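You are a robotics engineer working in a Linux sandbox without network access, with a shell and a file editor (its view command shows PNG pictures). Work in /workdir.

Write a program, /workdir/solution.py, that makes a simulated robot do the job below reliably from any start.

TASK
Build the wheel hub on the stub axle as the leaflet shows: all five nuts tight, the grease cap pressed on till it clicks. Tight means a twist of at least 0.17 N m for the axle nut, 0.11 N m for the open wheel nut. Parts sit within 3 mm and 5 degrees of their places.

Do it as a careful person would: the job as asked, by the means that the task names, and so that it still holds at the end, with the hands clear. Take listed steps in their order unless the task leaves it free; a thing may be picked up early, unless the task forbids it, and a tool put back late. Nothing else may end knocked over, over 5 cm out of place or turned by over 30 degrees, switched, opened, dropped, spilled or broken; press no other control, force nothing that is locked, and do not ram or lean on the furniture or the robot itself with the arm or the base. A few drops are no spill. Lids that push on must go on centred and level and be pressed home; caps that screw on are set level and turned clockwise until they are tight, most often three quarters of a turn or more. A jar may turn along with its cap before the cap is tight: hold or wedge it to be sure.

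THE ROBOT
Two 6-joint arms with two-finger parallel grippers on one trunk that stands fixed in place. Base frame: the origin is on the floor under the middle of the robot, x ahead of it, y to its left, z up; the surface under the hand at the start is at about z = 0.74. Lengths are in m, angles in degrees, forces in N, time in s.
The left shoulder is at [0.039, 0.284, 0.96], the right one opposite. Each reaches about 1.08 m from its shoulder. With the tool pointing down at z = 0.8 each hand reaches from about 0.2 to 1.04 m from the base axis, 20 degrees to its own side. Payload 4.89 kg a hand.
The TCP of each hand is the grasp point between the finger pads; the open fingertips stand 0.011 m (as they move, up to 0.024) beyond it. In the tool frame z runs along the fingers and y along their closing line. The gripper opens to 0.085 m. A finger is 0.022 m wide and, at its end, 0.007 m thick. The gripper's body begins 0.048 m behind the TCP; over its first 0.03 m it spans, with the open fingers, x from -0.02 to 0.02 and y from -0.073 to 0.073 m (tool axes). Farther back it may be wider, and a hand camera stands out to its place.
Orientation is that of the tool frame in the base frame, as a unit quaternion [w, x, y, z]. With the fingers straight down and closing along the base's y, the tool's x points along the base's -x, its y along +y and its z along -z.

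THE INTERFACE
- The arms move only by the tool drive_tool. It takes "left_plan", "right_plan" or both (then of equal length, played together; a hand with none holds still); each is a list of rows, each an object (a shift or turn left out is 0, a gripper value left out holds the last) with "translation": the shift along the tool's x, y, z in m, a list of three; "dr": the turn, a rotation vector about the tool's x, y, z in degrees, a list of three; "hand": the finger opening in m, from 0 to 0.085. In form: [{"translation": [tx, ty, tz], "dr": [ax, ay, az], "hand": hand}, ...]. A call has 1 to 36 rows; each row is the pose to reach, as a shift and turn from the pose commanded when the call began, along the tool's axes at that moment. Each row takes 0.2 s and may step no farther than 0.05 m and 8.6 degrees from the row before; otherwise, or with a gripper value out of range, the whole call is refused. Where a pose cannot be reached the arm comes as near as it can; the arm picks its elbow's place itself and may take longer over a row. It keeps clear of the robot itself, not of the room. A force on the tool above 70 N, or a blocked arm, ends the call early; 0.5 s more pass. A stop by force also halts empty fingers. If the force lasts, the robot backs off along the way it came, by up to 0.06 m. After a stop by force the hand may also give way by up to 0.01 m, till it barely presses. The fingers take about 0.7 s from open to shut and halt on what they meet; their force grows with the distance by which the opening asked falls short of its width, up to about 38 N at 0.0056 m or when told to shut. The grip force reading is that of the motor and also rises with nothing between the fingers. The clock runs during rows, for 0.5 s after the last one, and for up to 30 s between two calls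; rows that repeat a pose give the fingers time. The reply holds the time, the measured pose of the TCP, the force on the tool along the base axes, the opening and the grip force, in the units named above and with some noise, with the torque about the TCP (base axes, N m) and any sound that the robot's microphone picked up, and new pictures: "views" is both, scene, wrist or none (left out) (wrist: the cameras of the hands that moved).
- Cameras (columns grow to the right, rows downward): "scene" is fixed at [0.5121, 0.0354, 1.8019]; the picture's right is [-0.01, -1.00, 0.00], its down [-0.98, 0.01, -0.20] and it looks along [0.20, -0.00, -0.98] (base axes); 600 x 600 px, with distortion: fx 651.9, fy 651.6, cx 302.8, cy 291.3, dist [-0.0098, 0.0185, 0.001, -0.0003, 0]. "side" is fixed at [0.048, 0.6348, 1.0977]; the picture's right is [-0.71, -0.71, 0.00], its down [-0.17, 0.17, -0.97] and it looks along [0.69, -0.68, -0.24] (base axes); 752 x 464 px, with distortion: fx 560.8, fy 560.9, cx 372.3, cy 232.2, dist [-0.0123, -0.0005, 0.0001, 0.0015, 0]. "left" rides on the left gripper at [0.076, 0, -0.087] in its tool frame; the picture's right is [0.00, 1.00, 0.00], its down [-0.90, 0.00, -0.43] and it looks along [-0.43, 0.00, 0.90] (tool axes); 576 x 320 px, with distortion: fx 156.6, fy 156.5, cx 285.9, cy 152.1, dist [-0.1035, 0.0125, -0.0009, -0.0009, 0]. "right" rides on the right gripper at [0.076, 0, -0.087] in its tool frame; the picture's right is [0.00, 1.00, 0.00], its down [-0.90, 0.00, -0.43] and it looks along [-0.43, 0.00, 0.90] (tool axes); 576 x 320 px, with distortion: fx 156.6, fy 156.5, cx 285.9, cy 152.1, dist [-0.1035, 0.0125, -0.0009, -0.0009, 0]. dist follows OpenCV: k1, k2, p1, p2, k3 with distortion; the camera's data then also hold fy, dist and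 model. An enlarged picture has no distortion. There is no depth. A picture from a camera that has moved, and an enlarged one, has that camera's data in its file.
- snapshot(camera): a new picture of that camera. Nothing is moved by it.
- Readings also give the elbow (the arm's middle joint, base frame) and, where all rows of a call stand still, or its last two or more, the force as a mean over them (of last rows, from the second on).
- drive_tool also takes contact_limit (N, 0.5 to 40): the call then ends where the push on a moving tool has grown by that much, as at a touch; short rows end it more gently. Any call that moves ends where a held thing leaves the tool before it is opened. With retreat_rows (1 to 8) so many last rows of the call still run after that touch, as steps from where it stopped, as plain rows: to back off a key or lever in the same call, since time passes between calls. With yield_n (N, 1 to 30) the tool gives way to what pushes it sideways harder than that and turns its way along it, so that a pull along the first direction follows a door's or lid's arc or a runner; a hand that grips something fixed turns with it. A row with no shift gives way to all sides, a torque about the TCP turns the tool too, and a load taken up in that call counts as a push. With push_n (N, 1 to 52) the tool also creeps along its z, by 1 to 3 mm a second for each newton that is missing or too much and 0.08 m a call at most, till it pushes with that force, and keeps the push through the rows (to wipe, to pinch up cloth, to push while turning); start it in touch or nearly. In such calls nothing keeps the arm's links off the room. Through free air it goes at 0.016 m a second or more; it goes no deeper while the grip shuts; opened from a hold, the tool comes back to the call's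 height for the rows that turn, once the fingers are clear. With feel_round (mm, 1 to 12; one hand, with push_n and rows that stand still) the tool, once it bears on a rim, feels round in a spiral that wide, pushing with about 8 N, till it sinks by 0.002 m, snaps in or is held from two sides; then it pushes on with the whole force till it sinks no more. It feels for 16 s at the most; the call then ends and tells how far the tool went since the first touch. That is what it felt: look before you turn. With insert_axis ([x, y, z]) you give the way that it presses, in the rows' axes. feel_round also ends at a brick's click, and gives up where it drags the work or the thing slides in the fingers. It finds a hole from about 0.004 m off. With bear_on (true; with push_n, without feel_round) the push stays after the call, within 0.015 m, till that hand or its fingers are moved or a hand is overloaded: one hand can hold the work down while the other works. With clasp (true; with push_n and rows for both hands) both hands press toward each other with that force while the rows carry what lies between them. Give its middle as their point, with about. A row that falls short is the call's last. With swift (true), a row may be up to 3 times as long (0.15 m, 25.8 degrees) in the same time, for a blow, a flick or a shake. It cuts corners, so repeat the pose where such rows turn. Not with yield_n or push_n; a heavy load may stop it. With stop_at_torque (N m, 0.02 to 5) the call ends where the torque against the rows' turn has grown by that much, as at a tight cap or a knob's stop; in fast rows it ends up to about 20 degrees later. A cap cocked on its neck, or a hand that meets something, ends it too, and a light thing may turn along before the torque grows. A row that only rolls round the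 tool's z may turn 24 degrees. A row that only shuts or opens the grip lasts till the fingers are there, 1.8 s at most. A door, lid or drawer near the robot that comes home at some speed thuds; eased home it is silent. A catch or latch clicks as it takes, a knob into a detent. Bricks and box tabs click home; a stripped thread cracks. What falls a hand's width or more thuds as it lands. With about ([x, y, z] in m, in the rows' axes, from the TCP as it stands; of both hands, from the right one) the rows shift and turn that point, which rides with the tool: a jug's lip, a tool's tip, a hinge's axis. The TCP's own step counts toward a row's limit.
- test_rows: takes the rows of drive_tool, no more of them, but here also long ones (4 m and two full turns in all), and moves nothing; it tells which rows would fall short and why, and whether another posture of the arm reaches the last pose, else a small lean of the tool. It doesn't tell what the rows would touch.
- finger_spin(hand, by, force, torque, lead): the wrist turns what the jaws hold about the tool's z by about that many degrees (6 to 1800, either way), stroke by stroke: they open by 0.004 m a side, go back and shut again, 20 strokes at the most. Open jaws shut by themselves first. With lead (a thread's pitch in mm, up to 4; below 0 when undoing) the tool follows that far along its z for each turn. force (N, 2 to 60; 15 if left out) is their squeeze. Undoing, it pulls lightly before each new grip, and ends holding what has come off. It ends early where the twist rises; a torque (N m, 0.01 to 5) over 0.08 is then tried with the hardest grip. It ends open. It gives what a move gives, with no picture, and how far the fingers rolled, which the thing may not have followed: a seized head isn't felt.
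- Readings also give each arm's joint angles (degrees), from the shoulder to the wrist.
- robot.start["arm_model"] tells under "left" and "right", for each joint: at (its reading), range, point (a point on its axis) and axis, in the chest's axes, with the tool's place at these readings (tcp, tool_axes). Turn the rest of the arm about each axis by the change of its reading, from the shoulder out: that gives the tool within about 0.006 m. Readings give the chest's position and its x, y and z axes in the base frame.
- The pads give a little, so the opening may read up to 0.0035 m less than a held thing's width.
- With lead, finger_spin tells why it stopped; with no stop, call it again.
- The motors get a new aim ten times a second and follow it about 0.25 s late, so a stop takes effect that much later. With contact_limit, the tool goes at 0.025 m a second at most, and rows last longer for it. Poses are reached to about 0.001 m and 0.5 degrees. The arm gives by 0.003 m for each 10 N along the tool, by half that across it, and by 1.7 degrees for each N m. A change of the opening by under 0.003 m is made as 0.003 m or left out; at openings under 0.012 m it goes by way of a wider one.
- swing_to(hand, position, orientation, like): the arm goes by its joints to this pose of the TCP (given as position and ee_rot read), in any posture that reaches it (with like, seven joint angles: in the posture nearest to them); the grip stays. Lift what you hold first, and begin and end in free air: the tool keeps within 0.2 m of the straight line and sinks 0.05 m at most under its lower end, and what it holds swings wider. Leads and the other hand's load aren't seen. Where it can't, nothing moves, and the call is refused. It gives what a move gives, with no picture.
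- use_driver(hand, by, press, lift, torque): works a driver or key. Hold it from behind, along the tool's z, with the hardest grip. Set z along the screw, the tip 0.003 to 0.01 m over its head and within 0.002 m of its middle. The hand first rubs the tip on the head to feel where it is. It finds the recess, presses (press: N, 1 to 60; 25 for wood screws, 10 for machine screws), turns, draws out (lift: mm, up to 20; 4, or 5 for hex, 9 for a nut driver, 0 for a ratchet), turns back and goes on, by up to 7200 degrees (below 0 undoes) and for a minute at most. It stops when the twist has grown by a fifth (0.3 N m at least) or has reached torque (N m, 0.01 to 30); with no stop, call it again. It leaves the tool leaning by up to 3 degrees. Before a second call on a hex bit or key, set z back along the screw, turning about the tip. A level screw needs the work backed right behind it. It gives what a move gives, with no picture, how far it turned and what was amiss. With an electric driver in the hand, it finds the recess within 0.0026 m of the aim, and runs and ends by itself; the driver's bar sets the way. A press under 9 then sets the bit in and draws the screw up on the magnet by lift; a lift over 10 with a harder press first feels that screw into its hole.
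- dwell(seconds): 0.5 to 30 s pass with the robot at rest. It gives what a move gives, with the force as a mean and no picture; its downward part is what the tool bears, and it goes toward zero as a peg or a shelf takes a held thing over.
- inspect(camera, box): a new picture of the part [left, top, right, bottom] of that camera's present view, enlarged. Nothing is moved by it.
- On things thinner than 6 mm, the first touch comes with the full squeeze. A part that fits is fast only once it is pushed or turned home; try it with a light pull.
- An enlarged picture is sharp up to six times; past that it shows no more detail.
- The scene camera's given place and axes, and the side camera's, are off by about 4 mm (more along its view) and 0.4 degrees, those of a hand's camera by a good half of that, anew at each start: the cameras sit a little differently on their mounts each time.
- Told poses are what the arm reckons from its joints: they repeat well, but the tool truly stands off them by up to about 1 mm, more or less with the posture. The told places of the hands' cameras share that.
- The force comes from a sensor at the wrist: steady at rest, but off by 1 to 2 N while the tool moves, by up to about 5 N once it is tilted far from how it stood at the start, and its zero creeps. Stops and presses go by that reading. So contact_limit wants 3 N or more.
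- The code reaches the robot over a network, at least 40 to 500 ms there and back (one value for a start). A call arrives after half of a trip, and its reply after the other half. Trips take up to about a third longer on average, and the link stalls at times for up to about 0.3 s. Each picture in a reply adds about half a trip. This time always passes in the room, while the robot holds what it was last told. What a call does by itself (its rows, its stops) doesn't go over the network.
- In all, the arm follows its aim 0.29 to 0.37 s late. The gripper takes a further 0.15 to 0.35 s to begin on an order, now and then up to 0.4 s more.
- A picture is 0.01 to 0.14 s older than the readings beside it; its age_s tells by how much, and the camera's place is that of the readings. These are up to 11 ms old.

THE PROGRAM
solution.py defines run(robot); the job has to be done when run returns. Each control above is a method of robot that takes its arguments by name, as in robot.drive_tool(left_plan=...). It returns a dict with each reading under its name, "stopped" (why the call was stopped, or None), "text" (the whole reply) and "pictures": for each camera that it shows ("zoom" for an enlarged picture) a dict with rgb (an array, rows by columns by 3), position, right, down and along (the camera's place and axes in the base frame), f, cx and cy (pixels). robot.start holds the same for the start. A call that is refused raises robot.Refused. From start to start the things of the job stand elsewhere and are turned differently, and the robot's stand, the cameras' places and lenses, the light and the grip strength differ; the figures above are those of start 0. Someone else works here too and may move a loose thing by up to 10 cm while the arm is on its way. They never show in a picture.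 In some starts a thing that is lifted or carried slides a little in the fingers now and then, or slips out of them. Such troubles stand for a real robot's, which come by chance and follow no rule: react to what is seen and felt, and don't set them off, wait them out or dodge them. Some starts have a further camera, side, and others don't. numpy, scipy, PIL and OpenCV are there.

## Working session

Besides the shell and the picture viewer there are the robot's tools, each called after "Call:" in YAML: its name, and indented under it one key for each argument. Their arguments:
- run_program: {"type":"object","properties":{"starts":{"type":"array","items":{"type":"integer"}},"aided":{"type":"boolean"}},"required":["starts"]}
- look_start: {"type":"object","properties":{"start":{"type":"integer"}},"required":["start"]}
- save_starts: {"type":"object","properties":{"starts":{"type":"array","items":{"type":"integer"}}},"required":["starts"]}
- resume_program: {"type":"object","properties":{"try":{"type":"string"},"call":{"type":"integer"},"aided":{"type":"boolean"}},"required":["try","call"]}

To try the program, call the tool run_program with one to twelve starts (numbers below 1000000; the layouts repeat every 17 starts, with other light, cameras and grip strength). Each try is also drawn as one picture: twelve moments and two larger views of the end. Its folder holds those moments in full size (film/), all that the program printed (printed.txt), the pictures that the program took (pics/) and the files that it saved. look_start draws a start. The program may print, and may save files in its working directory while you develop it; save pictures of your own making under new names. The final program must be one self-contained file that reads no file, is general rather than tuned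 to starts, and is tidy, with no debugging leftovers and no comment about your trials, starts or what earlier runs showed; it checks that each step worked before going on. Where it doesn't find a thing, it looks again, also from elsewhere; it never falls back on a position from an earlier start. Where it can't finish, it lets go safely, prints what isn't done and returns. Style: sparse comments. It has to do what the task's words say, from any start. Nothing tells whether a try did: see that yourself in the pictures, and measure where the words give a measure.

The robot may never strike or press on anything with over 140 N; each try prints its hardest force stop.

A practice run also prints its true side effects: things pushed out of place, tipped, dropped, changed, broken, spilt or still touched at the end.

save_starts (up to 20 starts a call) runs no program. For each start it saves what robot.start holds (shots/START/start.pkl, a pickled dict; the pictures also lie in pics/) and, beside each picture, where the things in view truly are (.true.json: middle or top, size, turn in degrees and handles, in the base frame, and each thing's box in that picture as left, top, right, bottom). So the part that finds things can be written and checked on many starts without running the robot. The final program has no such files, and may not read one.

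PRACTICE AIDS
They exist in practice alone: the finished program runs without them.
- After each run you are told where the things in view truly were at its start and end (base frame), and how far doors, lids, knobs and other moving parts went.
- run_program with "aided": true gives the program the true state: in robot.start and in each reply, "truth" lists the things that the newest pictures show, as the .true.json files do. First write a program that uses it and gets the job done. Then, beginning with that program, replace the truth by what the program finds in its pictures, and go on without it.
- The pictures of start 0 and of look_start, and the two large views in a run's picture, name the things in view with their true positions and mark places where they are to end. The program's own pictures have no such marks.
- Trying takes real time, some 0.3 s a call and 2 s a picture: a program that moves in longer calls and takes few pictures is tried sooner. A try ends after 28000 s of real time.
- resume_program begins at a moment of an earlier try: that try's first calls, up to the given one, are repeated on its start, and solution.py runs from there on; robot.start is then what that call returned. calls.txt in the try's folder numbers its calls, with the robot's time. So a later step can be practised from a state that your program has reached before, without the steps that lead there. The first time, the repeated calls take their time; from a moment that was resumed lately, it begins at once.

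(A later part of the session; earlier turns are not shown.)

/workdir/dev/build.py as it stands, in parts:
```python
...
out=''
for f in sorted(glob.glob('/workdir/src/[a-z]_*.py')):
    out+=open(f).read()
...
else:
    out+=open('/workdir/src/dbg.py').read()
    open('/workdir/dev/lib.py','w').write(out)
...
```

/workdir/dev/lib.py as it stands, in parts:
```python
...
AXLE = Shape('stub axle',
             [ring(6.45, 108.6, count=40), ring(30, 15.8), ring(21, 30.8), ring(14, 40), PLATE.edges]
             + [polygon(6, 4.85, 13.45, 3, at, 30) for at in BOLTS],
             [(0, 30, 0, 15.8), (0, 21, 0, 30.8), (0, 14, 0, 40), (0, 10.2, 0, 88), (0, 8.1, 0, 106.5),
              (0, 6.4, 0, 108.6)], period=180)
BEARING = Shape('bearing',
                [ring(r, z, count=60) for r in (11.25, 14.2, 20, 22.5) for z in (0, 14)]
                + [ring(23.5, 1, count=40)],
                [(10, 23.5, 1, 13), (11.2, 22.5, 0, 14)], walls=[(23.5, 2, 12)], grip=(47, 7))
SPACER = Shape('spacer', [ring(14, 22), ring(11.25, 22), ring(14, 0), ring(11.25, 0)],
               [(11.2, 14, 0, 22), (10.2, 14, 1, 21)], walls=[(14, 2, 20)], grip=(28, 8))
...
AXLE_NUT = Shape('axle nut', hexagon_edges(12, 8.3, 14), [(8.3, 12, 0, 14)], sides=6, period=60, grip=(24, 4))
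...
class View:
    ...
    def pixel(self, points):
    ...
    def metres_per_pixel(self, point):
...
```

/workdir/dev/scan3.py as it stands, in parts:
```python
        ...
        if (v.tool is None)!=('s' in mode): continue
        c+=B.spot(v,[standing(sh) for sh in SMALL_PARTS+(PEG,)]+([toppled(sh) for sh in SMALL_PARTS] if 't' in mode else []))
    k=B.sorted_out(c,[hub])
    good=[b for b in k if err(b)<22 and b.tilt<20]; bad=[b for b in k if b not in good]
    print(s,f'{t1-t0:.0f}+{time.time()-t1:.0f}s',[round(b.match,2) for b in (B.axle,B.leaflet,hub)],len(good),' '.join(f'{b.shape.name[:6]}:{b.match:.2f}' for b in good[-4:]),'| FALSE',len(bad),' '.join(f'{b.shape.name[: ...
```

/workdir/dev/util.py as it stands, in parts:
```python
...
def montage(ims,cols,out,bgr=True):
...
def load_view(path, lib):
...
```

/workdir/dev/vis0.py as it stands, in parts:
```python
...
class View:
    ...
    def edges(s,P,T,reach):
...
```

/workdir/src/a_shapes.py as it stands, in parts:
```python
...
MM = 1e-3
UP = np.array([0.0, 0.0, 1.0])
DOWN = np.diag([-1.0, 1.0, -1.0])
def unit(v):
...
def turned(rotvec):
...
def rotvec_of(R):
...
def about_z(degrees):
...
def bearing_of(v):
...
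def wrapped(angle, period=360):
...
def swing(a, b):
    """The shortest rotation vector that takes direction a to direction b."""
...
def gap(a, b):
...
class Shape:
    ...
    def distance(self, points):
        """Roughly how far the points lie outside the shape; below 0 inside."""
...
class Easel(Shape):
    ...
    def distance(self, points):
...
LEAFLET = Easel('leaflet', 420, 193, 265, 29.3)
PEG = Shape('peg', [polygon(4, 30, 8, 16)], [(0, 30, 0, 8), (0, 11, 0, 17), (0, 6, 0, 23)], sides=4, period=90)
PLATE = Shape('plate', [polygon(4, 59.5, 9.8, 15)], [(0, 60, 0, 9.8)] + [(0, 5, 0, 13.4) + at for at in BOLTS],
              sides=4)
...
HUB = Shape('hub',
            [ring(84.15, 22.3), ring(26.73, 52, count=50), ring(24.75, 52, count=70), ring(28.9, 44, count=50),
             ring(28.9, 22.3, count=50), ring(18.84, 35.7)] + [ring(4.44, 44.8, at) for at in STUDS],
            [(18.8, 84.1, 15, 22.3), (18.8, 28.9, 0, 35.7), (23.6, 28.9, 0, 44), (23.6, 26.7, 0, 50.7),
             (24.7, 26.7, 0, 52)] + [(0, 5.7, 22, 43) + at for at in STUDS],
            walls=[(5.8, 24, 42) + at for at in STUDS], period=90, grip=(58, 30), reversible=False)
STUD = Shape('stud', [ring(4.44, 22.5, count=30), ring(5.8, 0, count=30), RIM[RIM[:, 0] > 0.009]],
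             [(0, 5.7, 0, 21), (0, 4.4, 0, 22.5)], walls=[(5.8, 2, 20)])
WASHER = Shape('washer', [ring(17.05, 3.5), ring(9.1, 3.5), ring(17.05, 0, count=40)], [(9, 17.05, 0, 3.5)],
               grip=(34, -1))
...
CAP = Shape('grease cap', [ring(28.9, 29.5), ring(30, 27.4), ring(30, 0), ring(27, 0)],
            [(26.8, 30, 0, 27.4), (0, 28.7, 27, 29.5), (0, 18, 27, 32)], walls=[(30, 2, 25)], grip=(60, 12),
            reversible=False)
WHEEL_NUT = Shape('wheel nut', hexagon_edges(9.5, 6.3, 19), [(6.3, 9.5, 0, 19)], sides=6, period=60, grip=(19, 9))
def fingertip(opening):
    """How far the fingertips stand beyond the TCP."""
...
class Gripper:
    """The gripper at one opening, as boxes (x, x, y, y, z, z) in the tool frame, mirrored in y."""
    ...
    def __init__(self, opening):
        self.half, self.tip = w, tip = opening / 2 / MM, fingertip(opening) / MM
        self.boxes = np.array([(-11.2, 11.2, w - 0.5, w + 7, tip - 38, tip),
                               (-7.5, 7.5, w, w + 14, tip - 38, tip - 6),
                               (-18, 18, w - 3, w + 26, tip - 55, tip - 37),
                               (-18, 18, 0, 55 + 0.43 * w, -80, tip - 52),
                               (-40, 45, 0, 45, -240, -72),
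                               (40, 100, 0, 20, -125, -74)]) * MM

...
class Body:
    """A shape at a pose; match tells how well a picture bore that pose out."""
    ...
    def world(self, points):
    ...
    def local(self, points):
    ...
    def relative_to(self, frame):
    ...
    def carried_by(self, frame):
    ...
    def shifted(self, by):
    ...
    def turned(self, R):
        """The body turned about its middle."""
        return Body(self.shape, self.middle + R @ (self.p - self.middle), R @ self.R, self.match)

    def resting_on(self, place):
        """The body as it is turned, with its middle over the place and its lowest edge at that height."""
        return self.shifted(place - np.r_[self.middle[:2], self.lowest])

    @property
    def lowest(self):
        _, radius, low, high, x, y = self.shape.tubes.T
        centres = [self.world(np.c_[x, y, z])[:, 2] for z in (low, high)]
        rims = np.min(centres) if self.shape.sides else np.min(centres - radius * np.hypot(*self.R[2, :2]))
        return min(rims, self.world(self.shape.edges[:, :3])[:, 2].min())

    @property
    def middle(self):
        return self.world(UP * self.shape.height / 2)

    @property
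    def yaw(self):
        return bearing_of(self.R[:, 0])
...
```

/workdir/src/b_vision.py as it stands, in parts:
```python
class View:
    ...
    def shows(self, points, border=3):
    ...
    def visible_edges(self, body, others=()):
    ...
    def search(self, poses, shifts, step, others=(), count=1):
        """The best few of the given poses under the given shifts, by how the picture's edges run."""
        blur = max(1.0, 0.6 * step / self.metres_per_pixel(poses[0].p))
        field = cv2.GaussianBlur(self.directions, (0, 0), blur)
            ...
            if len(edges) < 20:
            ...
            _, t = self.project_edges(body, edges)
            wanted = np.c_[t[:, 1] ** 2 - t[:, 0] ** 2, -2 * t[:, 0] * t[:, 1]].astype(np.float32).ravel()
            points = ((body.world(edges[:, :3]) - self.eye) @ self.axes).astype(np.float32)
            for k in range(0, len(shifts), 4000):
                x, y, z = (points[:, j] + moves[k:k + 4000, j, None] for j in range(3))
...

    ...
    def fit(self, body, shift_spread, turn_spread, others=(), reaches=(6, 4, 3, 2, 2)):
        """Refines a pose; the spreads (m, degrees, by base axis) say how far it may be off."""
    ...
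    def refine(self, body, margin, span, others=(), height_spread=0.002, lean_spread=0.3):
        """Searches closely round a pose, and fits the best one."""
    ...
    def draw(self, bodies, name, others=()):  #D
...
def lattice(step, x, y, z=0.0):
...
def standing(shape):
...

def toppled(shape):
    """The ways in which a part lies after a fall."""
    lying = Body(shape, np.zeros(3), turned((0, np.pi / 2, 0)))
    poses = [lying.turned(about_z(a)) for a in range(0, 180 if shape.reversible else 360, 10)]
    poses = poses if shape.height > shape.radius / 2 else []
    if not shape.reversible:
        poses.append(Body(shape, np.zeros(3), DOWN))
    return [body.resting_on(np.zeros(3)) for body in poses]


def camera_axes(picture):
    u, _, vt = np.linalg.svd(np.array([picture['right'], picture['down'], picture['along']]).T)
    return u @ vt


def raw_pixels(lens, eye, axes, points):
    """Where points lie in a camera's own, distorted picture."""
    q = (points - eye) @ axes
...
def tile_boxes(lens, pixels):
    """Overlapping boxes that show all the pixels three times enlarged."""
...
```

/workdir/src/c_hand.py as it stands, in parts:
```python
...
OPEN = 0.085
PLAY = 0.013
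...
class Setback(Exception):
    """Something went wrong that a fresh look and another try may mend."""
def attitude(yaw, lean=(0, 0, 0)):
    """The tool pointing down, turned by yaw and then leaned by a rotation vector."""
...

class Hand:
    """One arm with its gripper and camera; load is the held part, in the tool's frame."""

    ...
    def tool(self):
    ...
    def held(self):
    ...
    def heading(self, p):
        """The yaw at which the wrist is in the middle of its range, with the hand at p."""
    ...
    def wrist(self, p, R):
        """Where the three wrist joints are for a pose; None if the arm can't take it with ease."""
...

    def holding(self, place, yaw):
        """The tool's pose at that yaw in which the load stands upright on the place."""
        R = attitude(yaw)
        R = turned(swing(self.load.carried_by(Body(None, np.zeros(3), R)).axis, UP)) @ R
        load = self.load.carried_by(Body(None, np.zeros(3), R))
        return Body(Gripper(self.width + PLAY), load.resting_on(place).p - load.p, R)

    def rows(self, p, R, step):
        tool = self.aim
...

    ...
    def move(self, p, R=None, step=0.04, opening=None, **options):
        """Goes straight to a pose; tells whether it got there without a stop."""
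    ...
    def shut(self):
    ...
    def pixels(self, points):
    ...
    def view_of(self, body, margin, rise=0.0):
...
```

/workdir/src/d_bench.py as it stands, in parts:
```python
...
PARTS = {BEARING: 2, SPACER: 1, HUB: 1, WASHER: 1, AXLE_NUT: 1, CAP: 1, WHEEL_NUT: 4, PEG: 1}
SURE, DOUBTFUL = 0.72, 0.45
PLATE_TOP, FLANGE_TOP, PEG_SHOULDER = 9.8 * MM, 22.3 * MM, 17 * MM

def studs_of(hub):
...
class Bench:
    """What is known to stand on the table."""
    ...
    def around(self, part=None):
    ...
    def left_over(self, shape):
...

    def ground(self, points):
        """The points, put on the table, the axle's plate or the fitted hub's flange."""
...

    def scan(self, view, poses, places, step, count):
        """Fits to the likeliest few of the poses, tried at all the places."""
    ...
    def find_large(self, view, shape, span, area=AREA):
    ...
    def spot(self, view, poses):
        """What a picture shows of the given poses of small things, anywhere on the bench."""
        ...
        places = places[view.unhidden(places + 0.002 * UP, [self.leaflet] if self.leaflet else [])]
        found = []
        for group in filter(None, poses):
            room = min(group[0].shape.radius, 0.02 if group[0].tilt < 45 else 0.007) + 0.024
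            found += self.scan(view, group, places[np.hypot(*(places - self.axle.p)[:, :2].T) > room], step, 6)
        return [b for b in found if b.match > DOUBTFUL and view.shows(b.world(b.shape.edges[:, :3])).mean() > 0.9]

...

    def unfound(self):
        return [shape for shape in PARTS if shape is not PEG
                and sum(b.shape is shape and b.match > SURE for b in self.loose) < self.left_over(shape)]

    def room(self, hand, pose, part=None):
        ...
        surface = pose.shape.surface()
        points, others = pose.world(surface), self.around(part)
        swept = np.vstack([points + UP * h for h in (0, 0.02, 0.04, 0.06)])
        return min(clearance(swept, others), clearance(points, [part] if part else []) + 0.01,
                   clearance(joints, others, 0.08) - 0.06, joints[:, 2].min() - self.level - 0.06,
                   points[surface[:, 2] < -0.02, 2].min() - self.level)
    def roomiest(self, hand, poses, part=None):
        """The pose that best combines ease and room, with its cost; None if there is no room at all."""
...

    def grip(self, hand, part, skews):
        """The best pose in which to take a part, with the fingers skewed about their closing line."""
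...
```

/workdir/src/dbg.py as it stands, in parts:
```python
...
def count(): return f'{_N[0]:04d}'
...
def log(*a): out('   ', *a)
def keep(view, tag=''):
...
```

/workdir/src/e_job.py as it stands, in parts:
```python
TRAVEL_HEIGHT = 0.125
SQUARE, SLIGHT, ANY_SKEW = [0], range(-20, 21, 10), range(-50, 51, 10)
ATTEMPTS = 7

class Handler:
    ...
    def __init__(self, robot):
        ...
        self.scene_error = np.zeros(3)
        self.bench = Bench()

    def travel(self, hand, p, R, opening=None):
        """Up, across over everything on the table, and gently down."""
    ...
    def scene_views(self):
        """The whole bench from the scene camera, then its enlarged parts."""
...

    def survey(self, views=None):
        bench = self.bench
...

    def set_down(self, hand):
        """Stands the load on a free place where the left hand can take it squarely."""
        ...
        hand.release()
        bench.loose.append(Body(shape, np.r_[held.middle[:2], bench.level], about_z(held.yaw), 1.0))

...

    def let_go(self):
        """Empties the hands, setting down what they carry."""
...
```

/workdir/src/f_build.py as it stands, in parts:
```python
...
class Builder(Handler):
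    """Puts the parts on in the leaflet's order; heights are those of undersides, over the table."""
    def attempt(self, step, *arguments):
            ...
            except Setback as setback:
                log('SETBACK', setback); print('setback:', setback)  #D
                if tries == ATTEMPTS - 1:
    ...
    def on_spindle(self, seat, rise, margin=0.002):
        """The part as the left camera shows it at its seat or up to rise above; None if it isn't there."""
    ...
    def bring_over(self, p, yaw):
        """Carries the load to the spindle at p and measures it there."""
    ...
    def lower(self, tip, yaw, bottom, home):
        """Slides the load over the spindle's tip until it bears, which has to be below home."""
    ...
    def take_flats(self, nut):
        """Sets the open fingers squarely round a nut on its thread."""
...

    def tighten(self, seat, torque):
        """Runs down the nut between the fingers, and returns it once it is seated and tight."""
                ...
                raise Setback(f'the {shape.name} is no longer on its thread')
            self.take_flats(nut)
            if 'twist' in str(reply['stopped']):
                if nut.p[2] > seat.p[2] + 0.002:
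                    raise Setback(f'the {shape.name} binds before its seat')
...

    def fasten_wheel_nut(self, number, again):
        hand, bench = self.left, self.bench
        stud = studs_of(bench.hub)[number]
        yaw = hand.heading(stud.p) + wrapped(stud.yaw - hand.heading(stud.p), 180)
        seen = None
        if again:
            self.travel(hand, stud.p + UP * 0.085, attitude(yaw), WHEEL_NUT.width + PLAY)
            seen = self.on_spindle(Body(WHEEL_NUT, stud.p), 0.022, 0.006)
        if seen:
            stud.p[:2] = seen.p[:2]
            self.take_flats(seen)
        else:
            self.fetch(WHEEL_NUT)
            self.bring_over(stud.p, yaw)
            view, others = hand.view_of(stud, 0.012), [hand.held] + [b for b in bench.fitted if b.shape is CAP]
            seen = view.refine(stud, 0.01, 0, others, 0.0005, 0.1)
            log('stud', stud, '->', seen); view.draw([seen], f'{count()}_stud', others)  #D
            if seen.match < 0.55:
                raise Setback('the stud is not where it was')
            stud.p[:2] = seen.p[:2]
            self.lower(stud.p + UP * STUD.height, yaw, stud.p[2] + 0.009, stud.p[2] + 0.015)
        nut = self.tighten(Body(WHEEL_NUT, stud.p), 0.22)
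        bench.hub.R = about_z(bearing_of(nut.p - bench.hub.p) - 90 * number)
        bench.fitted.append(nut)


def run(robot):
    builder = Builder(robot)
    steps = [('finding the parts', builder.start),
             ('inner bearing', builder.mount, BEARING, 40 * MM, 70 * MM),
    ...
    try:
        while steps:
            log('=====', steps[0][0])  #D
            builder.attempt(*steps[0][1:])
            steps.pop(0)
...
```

View /tmp/a.png

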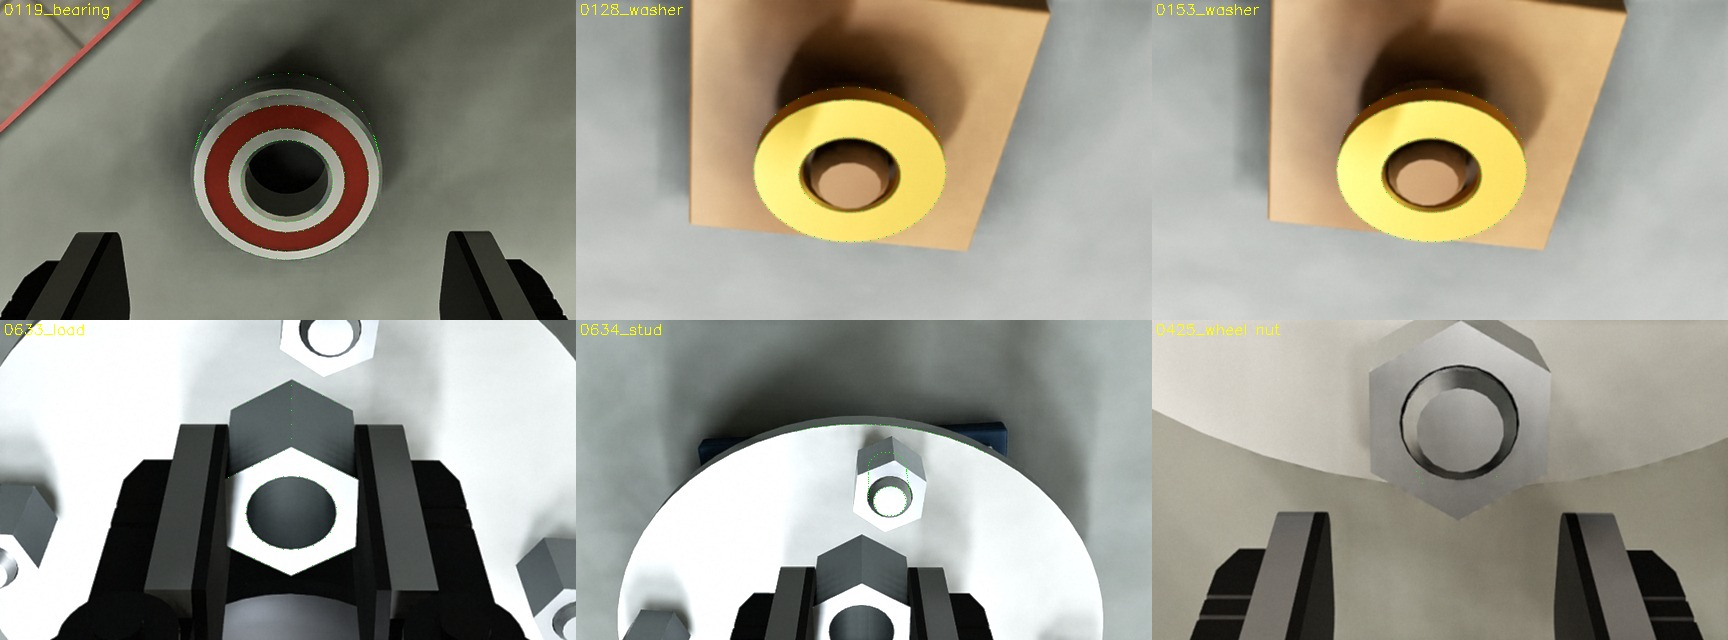

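```bash
cd /workdir && python3 - <<'E'
def sub(path, old, new):
    s=open(path).read(); assert old in s, (path, old[:60]); open(path,'w').write(s.replace(old,new))
def between(path, a, b, new):
    s=open(path).read(); i=s.index(a); j=s.index(b,i) if b else len(s); open(path,'w').write(s[:i]+new+s[j:])
A,B,C,D,E_,F=['src/'+n for n in ('a_shapes.py','b_vision.py','c_hand.py','d_bench.py','e_job.py','f_build.py')]
sub(A,'''    @property
    def middle(self):''','''    @property
    def highest(self):
        return 2 * self.middle[2] - self.lowest

    @property
    def middle(self):''')
between(B,'def toppled(shape)','def camera_axes','''def toppled(shape):
    """The ways in which a part lies after a fall."""
    lying = Body(shape, np.zeros(3), turned((0, np.pi / 2, 0)))
    poses = [lying.turned(about_z(a)) for a in range(0, 180 if shape.reversible else 360, 10)]
    poses = poses if shape.height > shape.radius / 2 else []
    if not shape.reversible:
        poses.append(Body(shape, np.zeros(3), DOWN))
    return [body.resting_on(np.zeros(3)) for body in poses]


def leaning(shape):
    """The ways in which a part stands with one side on something else."""
    return [body.turned(turned(about_z(a) @ [np.radians(lean), 0, 0])).resting_on(np.zeros(3))
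            for body in standing(shape)[::3] for lean in (12, 25) for a in range(0, 360, 30)]


''')
sub(C,'''class Hand:''','''def settling(axis):
    """Where leaning the tool can bring the axis of a held part: up if possible, else level or down."""
    return UP if axis[2] > 0.68 else unit(axis * (1, 1, 0)) if axis[2] > -0.73 else -UP


class Hand:''')
between(C,'    def holding(','    def rows(','''    def holding(self, place, yaw):
        """The tool's pose at that yaw in which the load rests on the place, upright if it can."""
        axis = self.load.carried_by(Body(None, np.zeros(3), attitude(yaw))).axis
        R = turned(swing(axis, settling(axis))) @ attitude(yaw)
        load = self.load.carried_by(Body(None, np.zeros(3), R))
        return Body(Gripper(self.width + PLAY), load.resting_on(place).p - load.p, R)

''')
sub(D,"PLATE_TOP, FLANGE_TOP, PEG_SHOULDER = 9.8 * MM, 22.3 * MM, 17 * MM","FLANGE_TOP, PEG_SHOULDER = 22.3 * MM, 17 * MM")
between(D,'    def ground(','    def scan(','''    def turn_hub(self, number, p):
        """Follows the hub, with its nuts, to where that stud is now."""
        turn = about_z(bearing_of(p - self.hub.p) - 90 * number - self.hub.yaw)
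        for body in self.fitted:
            if body.shape in (HUB, WHEEL_NUT):
                body.p, body.R = self.axle.p + turn @ (body.p - self.axle.p), turn @ body.R

    def ground(self, points):
        """The points, put on the table, the axle's plate, the peg's foot or the fitted hub's flange."""
        z = np.full(len(points), self.level)
        for body in self.around():
            if body.shape in (PLATE, PEG):
                _, half, _, top = body.shape.tubes[0, :4]
                z[np.abs(body.local(points)[:, :2]).max(1) < half] = self.level + top
        if self.hub:
            z[np.hypot(*(points - self.hub.p)[:, :2].T) < HUB.radius] = self.hub.p[2] + FLANGE_TOP
        return np.c_[points[:, :2], z]

''')
between(D,"        return [b for b in found if b.match > DOUBTFUL and view.shows","    def unfound",'''        for body in found:
            body.match *= min(1, 1.5 * len(view.visible_edges(body, self.fixtures)) / (1 + len(view.visible_edges(body))))
        return [b for b in found if b.match > DOUBTFUL and view.shows(b.world(b.shape.edges[:, :3])).mean() > 0.9]

    def trust(self, body):
        """A candidate's match, less for each time that a close look found nothing there."""
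        return body.match - 0.25 * sum(b.shape is body.shape and gap(b.middle, body.middle) < 0.012 for b in self.phantoms)

    def take_stock(self, candidates):
        """Keeps the best candidates, as many of each kind as there are, and none that overlap."""
        self.loose = []
        for body in sorted(candidates, key=lambda b: -self.trust(b) - 4 * b.shape.radius):
            rivals = [b for b in self.loose + self.fitted if {b.shape, body.shape} != {PEG, WASHER}]
            rivals += [stud for b in rivals if b.shape is HUB for stud in studs_of(b)]
            apart = all(gap(b.middle, body.middle) > 0.7 * max(min(b.shape.radius, 0.035), body.shape.radius) + 0.006
                        for b in rivals)
            if apart and sum(b.shape is body.shape for b in self.loose) < self.left_over(body.shape):
                self.loose.append(body.resting_on(self.ground(body.middle[None])[0]))
        log('stock', *[f'{b.shape.name}({b.middle[0]*1000:.0f},{b.middle[1]*1000:.0f},{b.lowest*1000:.0f}{" T" if b.tilt > 20 else ""} {b.match:.2f})' for b in self.loose])  #D
        for peg in [b for b in self.loose if b.shape is PEG]:
            self.loose = [Body(WASHER, peg.p + UP * PEG_SHOULDER, match=b.match)
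                          if b.shape is WASHER and gap(b.p, peg.p) < 0.012 else b for b in self.loose]

''')
sub(D,"and sum(b.shape is shape and b.match > SURE for b in self.loose)","and sum(b.shape is shape and self.trust(b) > SURE for b in self.loose)")
sub(D,'''        points, others = pose.world(surface), self.around(part)
''','''        points, others = pose.world(surface), self.around(part)
        if part:
            points[:, 2] = np.maximum(points[:, 2], part.lowest + 0.005)
''')
between(D,'    def grip(',None,'''    def grip(self, hand, part, to_mount):
        """The best pose in which to take a part, and its cost; only to shift it, the fingers may be well skewed."""
        shape, upright = part.shape, part.tilt < 8
        if to_mount and not upright:
            return None, np.inf
        most = 45 if not to_mount else 18 if shape is WASHER else 0
        if upright:
            turns = part.yaw + np.arange(30, 390, 60) if shape.sides else np.arange(0, 360, 10)
        else:
            turns = bearing_of(part.axis) + np.arange(0, 360, 10 if part.tilt > 150 else 180)
        outcomes = {}
        for skew in np.radians(np.arange(-most, most + 1, 9)):
            height = shape.grip_height if skew == 0 or shape is HUB else -0.005 if shape is WASHER else 0.003
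            if 45 < part.tilt < 135:
                height = max(0.003, shape.radius - 0.016)
            elif not upright:
                height = part.middle[2] - part.lowest - shape.height / 2 + min(height, 0.003)
            pad = np.r_[part.middle[:2], part.lowest + height + 0.01 * np.cos(skew) + 0.0112 * abs(np.sin(skew))]
            for yaw in turns:
                R = attitude(yaw) @ turned((0, skew, 0))
                pose = Body(Gripper(shape.width + PLAY + (0 if upright else 0.004)),
                            pad - R[:, 2] * (fingertip(shape.width) - 0.01), R)
                axis = part.relative_to(pose).carried_by(Body(None, np.zeros(3), DOWN)).axis
                outcomes.setdefault(round(100 * (1 - settling(axis)[2])), []).append(pose)
        for penalty in sorted(outcomes):
            pose, cost = self.roomiest(hand, outcomes[penalty], part)
            if pose:
                return pose, cost + penalty
        return None, np.inf

    def free_places(self, shape, near, hand):
        """Places for a part that the given hand reaches squarely, the roomy and near ones first."""
        low, high = self.extent
        places = lattice(0.015, *(high - low) / 2) + np.r_[(low + high) / 2, self.level]
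        reach, off_axle = (np.hypot(*(places - p)[:, :2].T) for p in (hand.base, self.axle.p))
        places = places[(reach < 0.86) & (off_axle > 0.15 + shape.radius / 2)]
        room = np.min([b.distance(places) - 0.03 if b.shape is LEAFLET else
                       np.hypot(*(places - b.middle)[:, :2].T) - b.shape.radius for b in self.around()], 0) - shape.radius
        cost = np.hypot(*(places - near)[:, :2].T) + 10 * np.maximum(0, 0.04 - room)
        return [places[k] for k in np.argsort(cost) if room[k] > 0.012]
''')
sub(A,"        self.half, self.tip = w, tip =","        self.opening = opening\n        self.half, self.tip = w, tip =")
sub(E_,"SQUARE, SLIGHT, ANY_SKEW = [0], range(-20, 21, 10), range(-50, 51, 10)\n","")
between(E_,'    def survey(','    def set_down(','''    def hand_views(self):
        """The bench from the hands' cameras, one viewpoint after another."""
        axle = self.bench.axle.p
        for x, y in ((-0.05, -0.12), (-0.05, 0.16), (-0.1, -0.35), (0.1, 0)):
            p = axle + (x, y, 0.2)
            hand = self.left if self.left.wrist(p, attitude(self.left.heading(p))) is not None else self.right
            while hand.wrist(p, attitude(hand.heading(p))) is None:
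                p -= 0.02 * unit(p - hand.base)
            self.travel(hand, p, attitude(hand.heading(p)), OPEN)
            region = lattice(0.02, 0.16, 0.16) + np.r_[p[:2], self.bench.level]
            yield [hand.view(box=box) for box in tile_boxes(hand.lens, hand.pixels(region))]

    def survey(self, views=None):
        """Takes stock with the scene camera, and looks from the hands for whatever is missing."""
        bench = self.bench
        whole, *tiles = views or self.scene_views()
        for k, view in enumerate([whole] + tiles): keep(view, f's{k}')  #D
        bench.loose = []
        hub = bench.find_large(whole, HUB, 90) if bench.left_over(HUB) else None
        poses = [standing(shape) for shape in PARTS if shape is not HUB and bench.left_over(shape)]
        found = [b for view in tiles for b in bench.spot(view, poses)] + ([hub] if hub else [])
        bench.take_stock(found)
        doubts = set(bench.unfound() + self.dropped) - {HUB}
        if doubts:
            found += [b for view in tiles for b in bench.spot(view, [toppled(shape) for shape in doubts])]
            bench.take_stock(found)
        self.candidates = found

    def search_for(self, shape):
        bench = self.bench
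        for views in self.hand_views():
            for view in views:
                self.candidates += (list(filter(None, [bench.find_large(view, HUB, 90)])) if shape is HUB
                                    else bench.spot(view, [standing(shape), toppled(shape)]))
            bench.take_stock(self.candidates)
            if any(b.shape is shape and bench.trust(b) > SURE for b in bench.loose):
                break

    def look_at(self, hand, part):
        """Measures a loose part with the hand's camera, however it stands or lies."""
        bench, shape, margin = self.bench, part.shape, 0.014
        view, others = hand.view_of(part, margin), bench.fixtures
        bench.loose.remove(part)
        place = bench.ground(part.middle[None])[0]
        places = [place, np.r_[place[:2], bench.level + PEG_SHOULDER]] if shape is WASHER else [place]
        fits = [view.refine(Body(shape, p), margin, 90, others) for p in places]
        for poses, spread in ((toppled(shape), 1), (leaning(shape), 10)):
            if poses and max(b.match for b in fits) < 0.88:
                start = view.search([b.shifted(place) for b in poses], lattice(1.5 * MM, margin, margin), 1.5 * MM, others)
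                fits.append(view.fit(start[0], 0.006, (spread, spread, 10), others, (12, 8, 5, 3, 2, 2)))
        seen = max(fits, key=lambda b: b.match)
        log('look', part, '->', seen, [round(b.match, 2) for b in fits]); view.draw([seen], f'{count()}_{shape.name}', others)  #D
        if seen.match < 0.65:
            bench.phantoms.append(part)
            raise Setback(f'the {shape.name} is not where it was seen')
        bench.loose.append(seen)
        return seen

    def pick(self, hand, part, to_mount):
        """Takes a loose part after a close look; tells whether there was room to."""
        shape, grip = part.shape, self.bench.grip(hand, part, to_mount)[0]
        for _ in range(3):
            if grip is None:
                return False
            log('grip', grip, f'room {grip.room*1000:.1f}')  #D
            rise = UP * (part.highest + 0.035 + fingertip(shape.width) - grip.p[2])
            self.travel(hand, grip.p + rise, grip.R, grip.shape.opening)
            part = self.look_at(hand, part)
            grip = self.bench.grip(hand, part, to_mount)[0]
            if grip and np.linalg.norm(rotvec_of(grip.R.T @ hand.aim.R)) < np.radians(25):
                break
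        else:
            return False
        hand.move(grip.p + rise, grip.R, 0.01, grip.shape.opening)
        hand.move(grip.p, grip.R, 0.005, contact_limit=8)
        if hand.tool.p[2] > grip.p[2] + (0.007 if shape is WASHER else 0.003):
            raise Setback(f'something is in the way at the {shape.name}')
        hand.shut()
        widest = 2 * shape.radius if shape.sides and part.tilt > 8 else shape.width
        if not shape.width - 0.0035 < hand.width < widest + 0.002:
            raise Setback(f'the fingers did not close squarely on the {shape.name}')
        self.bench.loose.remove(part)
        self.dropped = [shape]
        hand.load = part.shifted(-hand.tool.R[:, 1] * hand.tool.local(part.middle)[1]).relative_to(hand.tool)
        return True

''')
between(E_,"        bench.loose.append(Body(shape, np.r_[held","    def let_go",'''        bench.loose.append(held.resting_on(np.r_[held.middle[:2], bench.level]))

    def shift(self, part):
        """Moves a part, with either hand, to where the left one can take it squarely."""
        hand = min((self.left, self.right), key=lambda h: self.bench.grip(h, part, False)[1])
        if self.pick(hand, part, False):
            self.set_down(hand)
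        elif part in self.bench.loose:
            self.bench.phantoms.append(part)
            raise Setback(f'neither hand gets at the {part.shape.name}')

    def fetch(self, shape):
        """Ends with a part of that shape in the left hand."""
        bench = self.bench
        if not any(b.shape is shape and bench.trust(b) > DOUBTFUL for b in bench.loose):
            self.search_for(shape)
        for _ in range(6):
            parts = [b for b in bench.loose if b.shape is shape]
            if not parts:
                break
            costs = [bench.grip(self.left, b, True)[1] for b in parts]
            cost, part = min(zip(costs, parts),
                             key=lambda pair: (bench.trust(pair[1]) < SURE, pair[0], gap(pair[1].p, self.left.base)))
            if cost == np.inf:
                self.shift(part)
            elif self.pick(self.left, part, True):
                return
        raise Setback(f'no {shape.name} is at hand')

''')
sub(E_,"        self.bench = Bench()\n","        self.bench, self.candidates, self.dropped = Bench(), [], []\n")
sub(F,"def tighten(self, seat, torque):","def tighten(self, seat, torque, moved=lambda p: None):")
sub(F,'''            self.take_flats(nut)
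            if 'twist\'''','''            seat.p[:2] = nut.p[:2]
            moved(nut.p)
            self.take_flats(nut)
            if 'twist\'''')
sub(F,"if nut.p[2] > seat.p[2] + 0.002:","if nut.p[2] > seat.p[2] + 0.0025:")
between(F,"    def fasten_wheel_nut","def run(",'''    def fasten_wheel_nut(self, number, again):
        hand, bench = self.left, self.bench
        stud = studs_of(bench.hub)[number]
        yaw = hand.heading(stud.p) + wrapped(stud.yaw - hand.heading(stud.p), 180)
        seen = None
        if again:
            self.travel(hand, stud.p + UP * 0.085, attitude(yaw), WHEEL_NUT.width + PLAY)
            seen = self.on_spindle(Body(WHEEL_NUT, stud.p), 0.022, 0.012)
        if seen:
            self.travel(hand, np.r_[seen.p[:2], hand.aim.p[2]], attitude(yaw))
            self.take_flats(seen)
        else:
            self.fetch(WHEEL_NUT)
            self.bring_over(stud.p, yaw)
            view, others = hand.view_of(stud, 0.014), [hand.held] + [b for b in bench.fitted if b.shape is CAP]
            seen = view.refine(stud, 0.012, 0, others, 0.0005, 0.1)
            log('stud', stud, '->', seen); view.draw([seen], f'{count()}_stud', others)  #D
            if seen.match < 0.55:
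                raise Setback('the stud is not where it was')
            bench.turn_hub(number, seen.p)
            self.lower(seen.p + UP * STUD.height, yaw, stud.p[2] + 0.01, stud.p[2] + 0.015)
        seat = Body(WHEEL_NUT, np.r_[seen.p[:2], stud.p[2] + 0.0017])
        bench.fitted.append(self.tighten(seat, 0.22, lambda p: bench.turn_hub(number, p)))


''')
sub(F,"            log('=====', steps[0][0])  #D\n","            log('=====', steps[0][0]); dump_state(builder, steps[0][0])  #D\n")
sub(F,"log('SETBACK', setback); print('setback:', setback)  #D","log('SETBACK', setback); print('setback:', setback); dump_state(self, 'setback')  #D")
sub(F,"    builder = Builder(robot)\n","    builder = Builder(robot)\n")
sub(F,"    try:\n        while steps:","    steps = hook(builder, steps)  #D\n    try:\n        while steps:")
s=open('src/dbg.py').read()
s+='''
def hook(builder, steps): return steps
class _P(pickle.Pickler):
    def persistent_id(self, o):
        if isinstance(o, Shape): return o.name
        if isinstance(o, Body): return None
class _U(pickle.Unpickler):
    def persistent_load(self, n): return next(v for v in globals().values() if isinstance(v, Shape) and v.name == n)
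def _pack(b): return b and (b.shape.name if b.shape else None, b.p, b.R, b.match)
def _unpack(t): return t and Body(next((v for v in globals().values() if isinstance(v, Shape) and v.name == t[0]), None), *t[1:])
def dump_state(B, tag):
    b = B.bench
    pickle.dump(dict(tag=tag, level=b.level, extent=b.extent, axle=_pack(b.axle), leaflet=_pack(b.leaflet), loose=[_pack(x) for x in b.loose], fitted=[_pack(x) for x in b.fitted],
        err=B.scene_error, dropped=[s.name for s in B.dropped], hands=[(_pack(h.mount), _pack(h.load)) for h in (B.left, B.right)]), open(f'state_{count()}.pkl', 'wb'))
def load_state(B, path):
    s = pickle.load(open(path, 'rb')); b = B.bench
    b.level, b.extent, b.axle, b.leaflet = s['level'], s['extent'], _unpack(s['axle']), _unpack(s['leaflet'])
    b.loose, b.fitted, B.scene_error = [_unpack(x) for x in s['loose']], [_unpack(x) for x in s['fitted']], s['err']
    B.dropped = [_unpack((n, (0, 0, 0))).shape for n in s['dropped']]
    if hasattr(B, 'left'):
        for h, (m, l) in zip((B.left, B.right), s['hands']): h.mount, h.load = _unpack(m), _unpack(l)
'''
import re
s=s[:s.index('class _P(')]+s[s.index('def _pack'):]
open('src/dbg.py','w').write(s)
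E
python3 dev/build.py; grep -A30 -m1 "slipped" runs/014_start0/log.txt | grep -E "stock|look" | cut -c1-300; ls runs/014_start0/view_05[45]*
```

```text
    stock peg(674,-215,739 1.00) wheel nut(659,-181,739 0.48)
    stock peg(674,-215,739 1.00) wheel nut(659,-181,739 0.53)
    stock peg(674,-215,739 1.00) wheel nut(659,-181,739 0.50)
    stock peg(674,-215,739 1.00) wheel nut(660,-181,739 0.48)ls: cannot access 'runs/014_start0/view_05[45]*': No such file or directory
```

```bash
cd /workdir && ls runs/014_start0/view_*s0.pkl | tail -7 && cat > dev/topp.py <<'E'
import sys,time,os; sys.path.insert(0,'/workdir/dev')
from util import *
import lib
from lib import *
os.chdir('/tmp')
lib.log=print
fs=sorted(glob.glob('/workdir/runs/014_start0/view_*s0.pkl'))
n=[f for f in fs if int(f.split('view_')[1][:4])>545][0][:-5]
vs=[load_view(f,lib) for f in sorted(glob.glob(n+'*.pkl'))]
B=Bench(); B.level=.7395; B.axle=Body(AXLE,[.7209,.099,.7395]); B.leaflet=Body(LEAFLET,[1.07,.021,.7397],about_z(17.1))
B.fitted=[Body(HUB,B.axle.p+UP*.04,about_z(-3)),Body(CAP,B.axle.p+UP*.084)]
for sh in (WHEEL_NUT,AXLE_NUT,SPACER,BEARING,CAP):
    t=time.time()
    c=[b for v in vs[1:] for b in B.spot(v,[toppled(sh)])]
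    print(sh.name, f'{time.time()-t:.0f}s', [(np.round(b.middle[:2]*1000).tolist(), round(b.match,2)) for b in sorted(c,key=lambda b:-b.match)[:8]])
E
python3 dev/topp.py
```

```text
runs/014_start0/view_0471s0.pkl
runs/014_start0/view_0560s0.pkl
runs/014_start0/view_0579s0.pkl
runs/014_start0/view_0598s0.pkl
runs/014_start0/view_0617s0.pkl
runs/014_start0/view_0636s0.pkl
runs/014_start0/view_0655s0.pkl
wheel nut 3s [([665.0, -188.0], 0.72), ([689.0, -199.0], 0.71), ([672.0, 154.0], 0.7), ([663.0, 145.0], 0.69), ([676.0, -193.0], 0.69), ([685.0, -197.0], 0.68), ([668.0, -189.0], 0.68), ([690.0, -199.0], 0.67)]
axle nut 3s [([667.0, -186.0], 0.66), ([669.0, 155.0], 0.63), ([679.0, -191.0], 0.61), ([697.0, -199.0], 0.61), ([678.0, -190.0], 0.6), ([669.0, -186.0], 0.6), ([661.0, 146.0], 0.59), ([693.0, -197.0], 0.59)]
spacer 3s [([695.0, -201.0], 0.62), ([667.0, -189.0], 0.6), ([678.0, -194.0], 0.57), ([648.0, -219.0], 0.56), ([667.0, -189.0], 0.56), ([672.0, 152.0], 0.53), ([676.0, -193.0], 0.5), ([664.0, 144.0], 0.48)]
bearing 5s [([927.0, 203.0], 0.6), ([666.0, 153.0], 0.58), ([691.0, -194.0], 0.54), ([669.0, -184.0], 0.51), ([686.0, -191.0], 0.49), ([686.0, -192.0], 0.49), ([670.0, -184.0], 0.49), ([675.0, -187.0], 0.49)]
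grease cap 7s [([519.0, 23.0], 0.51), ([517.0, -372.0], 0.51), ([520.0, 378.0], 0.51), ([520.0, 367.0], 0.5), ([519.0, 43.0], 0.5), ([521.0, 463.0], 0.5), ([519.0, 41.0], 0.5), ([517.0, -380.0], 0.5)]
```

```bash
cd /workdir && python3 dev/build.py lib; sed -i 's/    k=B.sorted_out(c,\[hub\])/    B.take_stock(c+[hub]); k=[b for b in B.loose if b.shape is not HUB]; rest=[b for b in c if all(gap(b.middle,t["centre"])>0.03 for t in T)]/; s/for sh in SMALL_PARTS/for sh in PARTS if sh not in (HUB,PEG)/g; s/for sh in PARTS if sh not in (HUB,PEG)+(PEG,)/for sh in PARTS if sh is not HUB/; s/bad=\[b for b in k if b not in good\]/bad=[b for b in k if b not in good]+rest/' dev/scan3.py && timeout 500 python3 dev/scan3.py ht 17 18 19 20 2>&1 | cut -c1-250
```

```text
17 6+14s [0.93, 0.82, 0.85] 7 wheel :0.96 grease:0.87 wheel :0.93 wheel :0.93 | FALSE 57 axle nT:0.91@0.17 axle nT:0.89@0.23 bearinT:0.88@0.19 bearinT:0.88@0.19
18 6+16s [0.93, 1.0, 0.85] 3 axle n:0.89 spacer:0.83 wheel :0.74 | FALSE 54 spacerT:0.97@0.16 bearinT:0.96@0.27 bearinT:0.96@0.27 bearinT:0.94@0.18
19 6+17s [0.91, 0.95, 0.81] 7 grease:0.88 wheel :0.96 wheel :0.94 washer:0.86 | FALSE 52 bearinT:0.97@0.12 bearinT:0.97@0.12 axle nT:0.92@0.12 bearinT:0.88@0.26
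20 6+16s [0.91, 0.91, 0.83] 5 grease:0.90 wheel :0.97 wheel :0.95 washer:0.79 | FALSE 52 bearinT:0.96@0.15 bearinT:0.96@0.15 bearinT:0.95@0.36 bearinT:0.95@0.36
```

```bash
cd /workdir && python3 - <<'E'
import sys; sys.path.insert(0,'dev')
from util import *
import lib
from lib import *
vs=[load_view(f,lib) for f in sorted(glob.glob('/workdir/runs/014_start0/view_0560s*.pkl'))]
P=np.array([[.582,-.159,.75]])
v=[v for v in vs[1:] if v.shows(P,40)[0]][0]
print(v.pixel(P), v.metres_per_pixel(P[0]), v.grain)
d=(np.hypot(*v.directions.transpose(2,0,1))*255).astype(np.uint8)
montage([vs[0].rgb[:,:,::-1], v.rgb[:,:,::-1], d],3,'/tmp/a.png')
E
```

```text
[[ 79.74 301.4 ]] 0.0005351518148716256 2.1865828037261963
```

View /tmp/a.png

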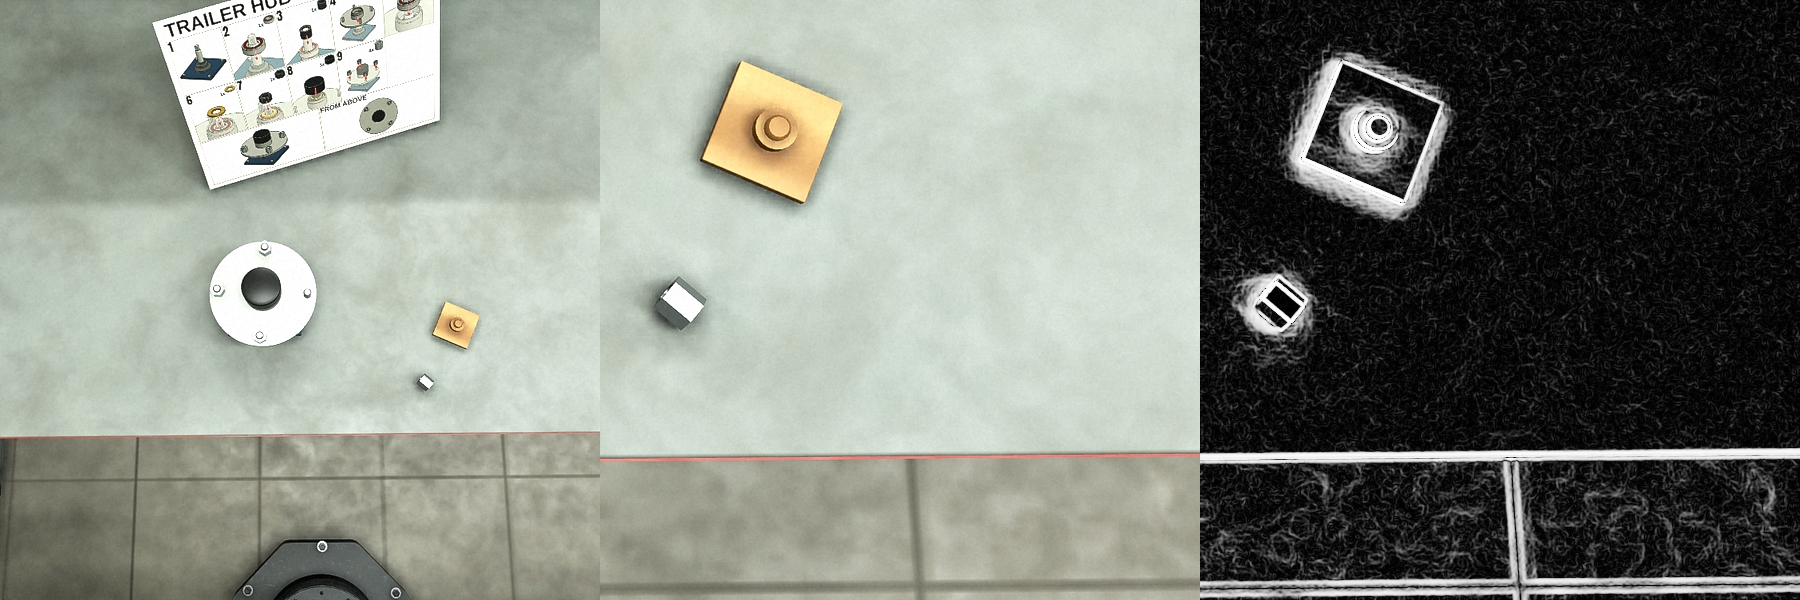

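```bash
cd /workdir && cat > dev/ed.py <<'E'
def sub(path, old, new):
    s=open(path).read(); assert old in s, (path, old[:60]); open(path,'w').write(s.replace(old,new))
def between(path, a, b, new):
    s=open(path).read(); i=s.index(a); j=s.index(b,i) if b else len(s); open(path,'w').write(s[:i]+new+s[j:])
A,B,C,D,E_,F=['/workdir/src/'+n for n in ('a_shapes.py','b_vision.py','c_hand.py','d_bench.py','e_job.py','f_build.py')]
E
python3 - <<'E'
import sys; sys.path.insert(0,'/workdir/dev')
from ed import *
sub(B,"            wanted = np.c_[t[:, 1] ** 2 - t[:, 0] ** 2, -2 * t[:, 0] * t[:, 1]].astype(np.float32).ravel()\n",
"            wanted = np.c_[t[:, 1] ** 2 - t[:, 0] ** 2, -2 * t[:, 0] * t[:, 1]]\n            wanted = (wanted - wanted.mean(0)).astype(np.float32).ravel()\n")
sub(D,'''        found = []
        for group in filter(None, poses):''','''        for body in self.loose:
            if self.trust(body) > SURE and body.shape is not PEG:
                places = places[np.hypot(*(places - body.middle)[:, :2].T) > body.shape.radius + 0.005]
        found = []
        for group in filter(None, poses):''')
E
python3 dev/build.py lib; sed -i 's/^for sh in (WHEEL/B.loose=[Body(PEG,[.674,-.215,.7395],about_z(-24),1.0)]\nfor sh in (WHEEL/' dev/topp.py; python3 dev/topp.py
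```

```text
wheel nut 3s [([493.0, 500.0], 0.91), ([581.0, -159.0], 0.87), ([581.0, -159.0], 0.82), ([492.0, 289.0], 0.74), ([678.0, -192.0], 0.72), ([492.0, 290.0], 0.72), ([664.0, -186.0], 0.71), ([684.0, -195.0], 0.71)]
axle nut 3s [([495.0, 494.0], 0.81), ([493.0, 95.0], 0.79), ([495.0, 476.0], 0.78), ([494.0, 287.0], 0.77), ([494.0, 287.0], 0.75), ([699.0, -199.0], 0.67), ([666.0, -184.0], 0.66), ([666.0, -184.0], 0.65)]
spacer 3s [([666.0, -187.0], 0.61), ([676.0, -192.0], 0.59), ([580.0, -156.0], 0.59), ([665.0, -186.0], 0.58), ([647.0, -217.0], 0.57), ([666.0, -187.0], 0.57), ([693.0, -200.0], 0.55), ([453.0, 115.0], 0.54)]
bearing 3s [([684.0, -190.0], 0.49), ([670.0, -183.0], 0.48), ([671.0, -184.0], 0.47), ([684.0, -189.0], 0.46)]
grease cap 6s [([657.0, -202.0], 0.48), ([657.0, -203.0], 0.48)]
```

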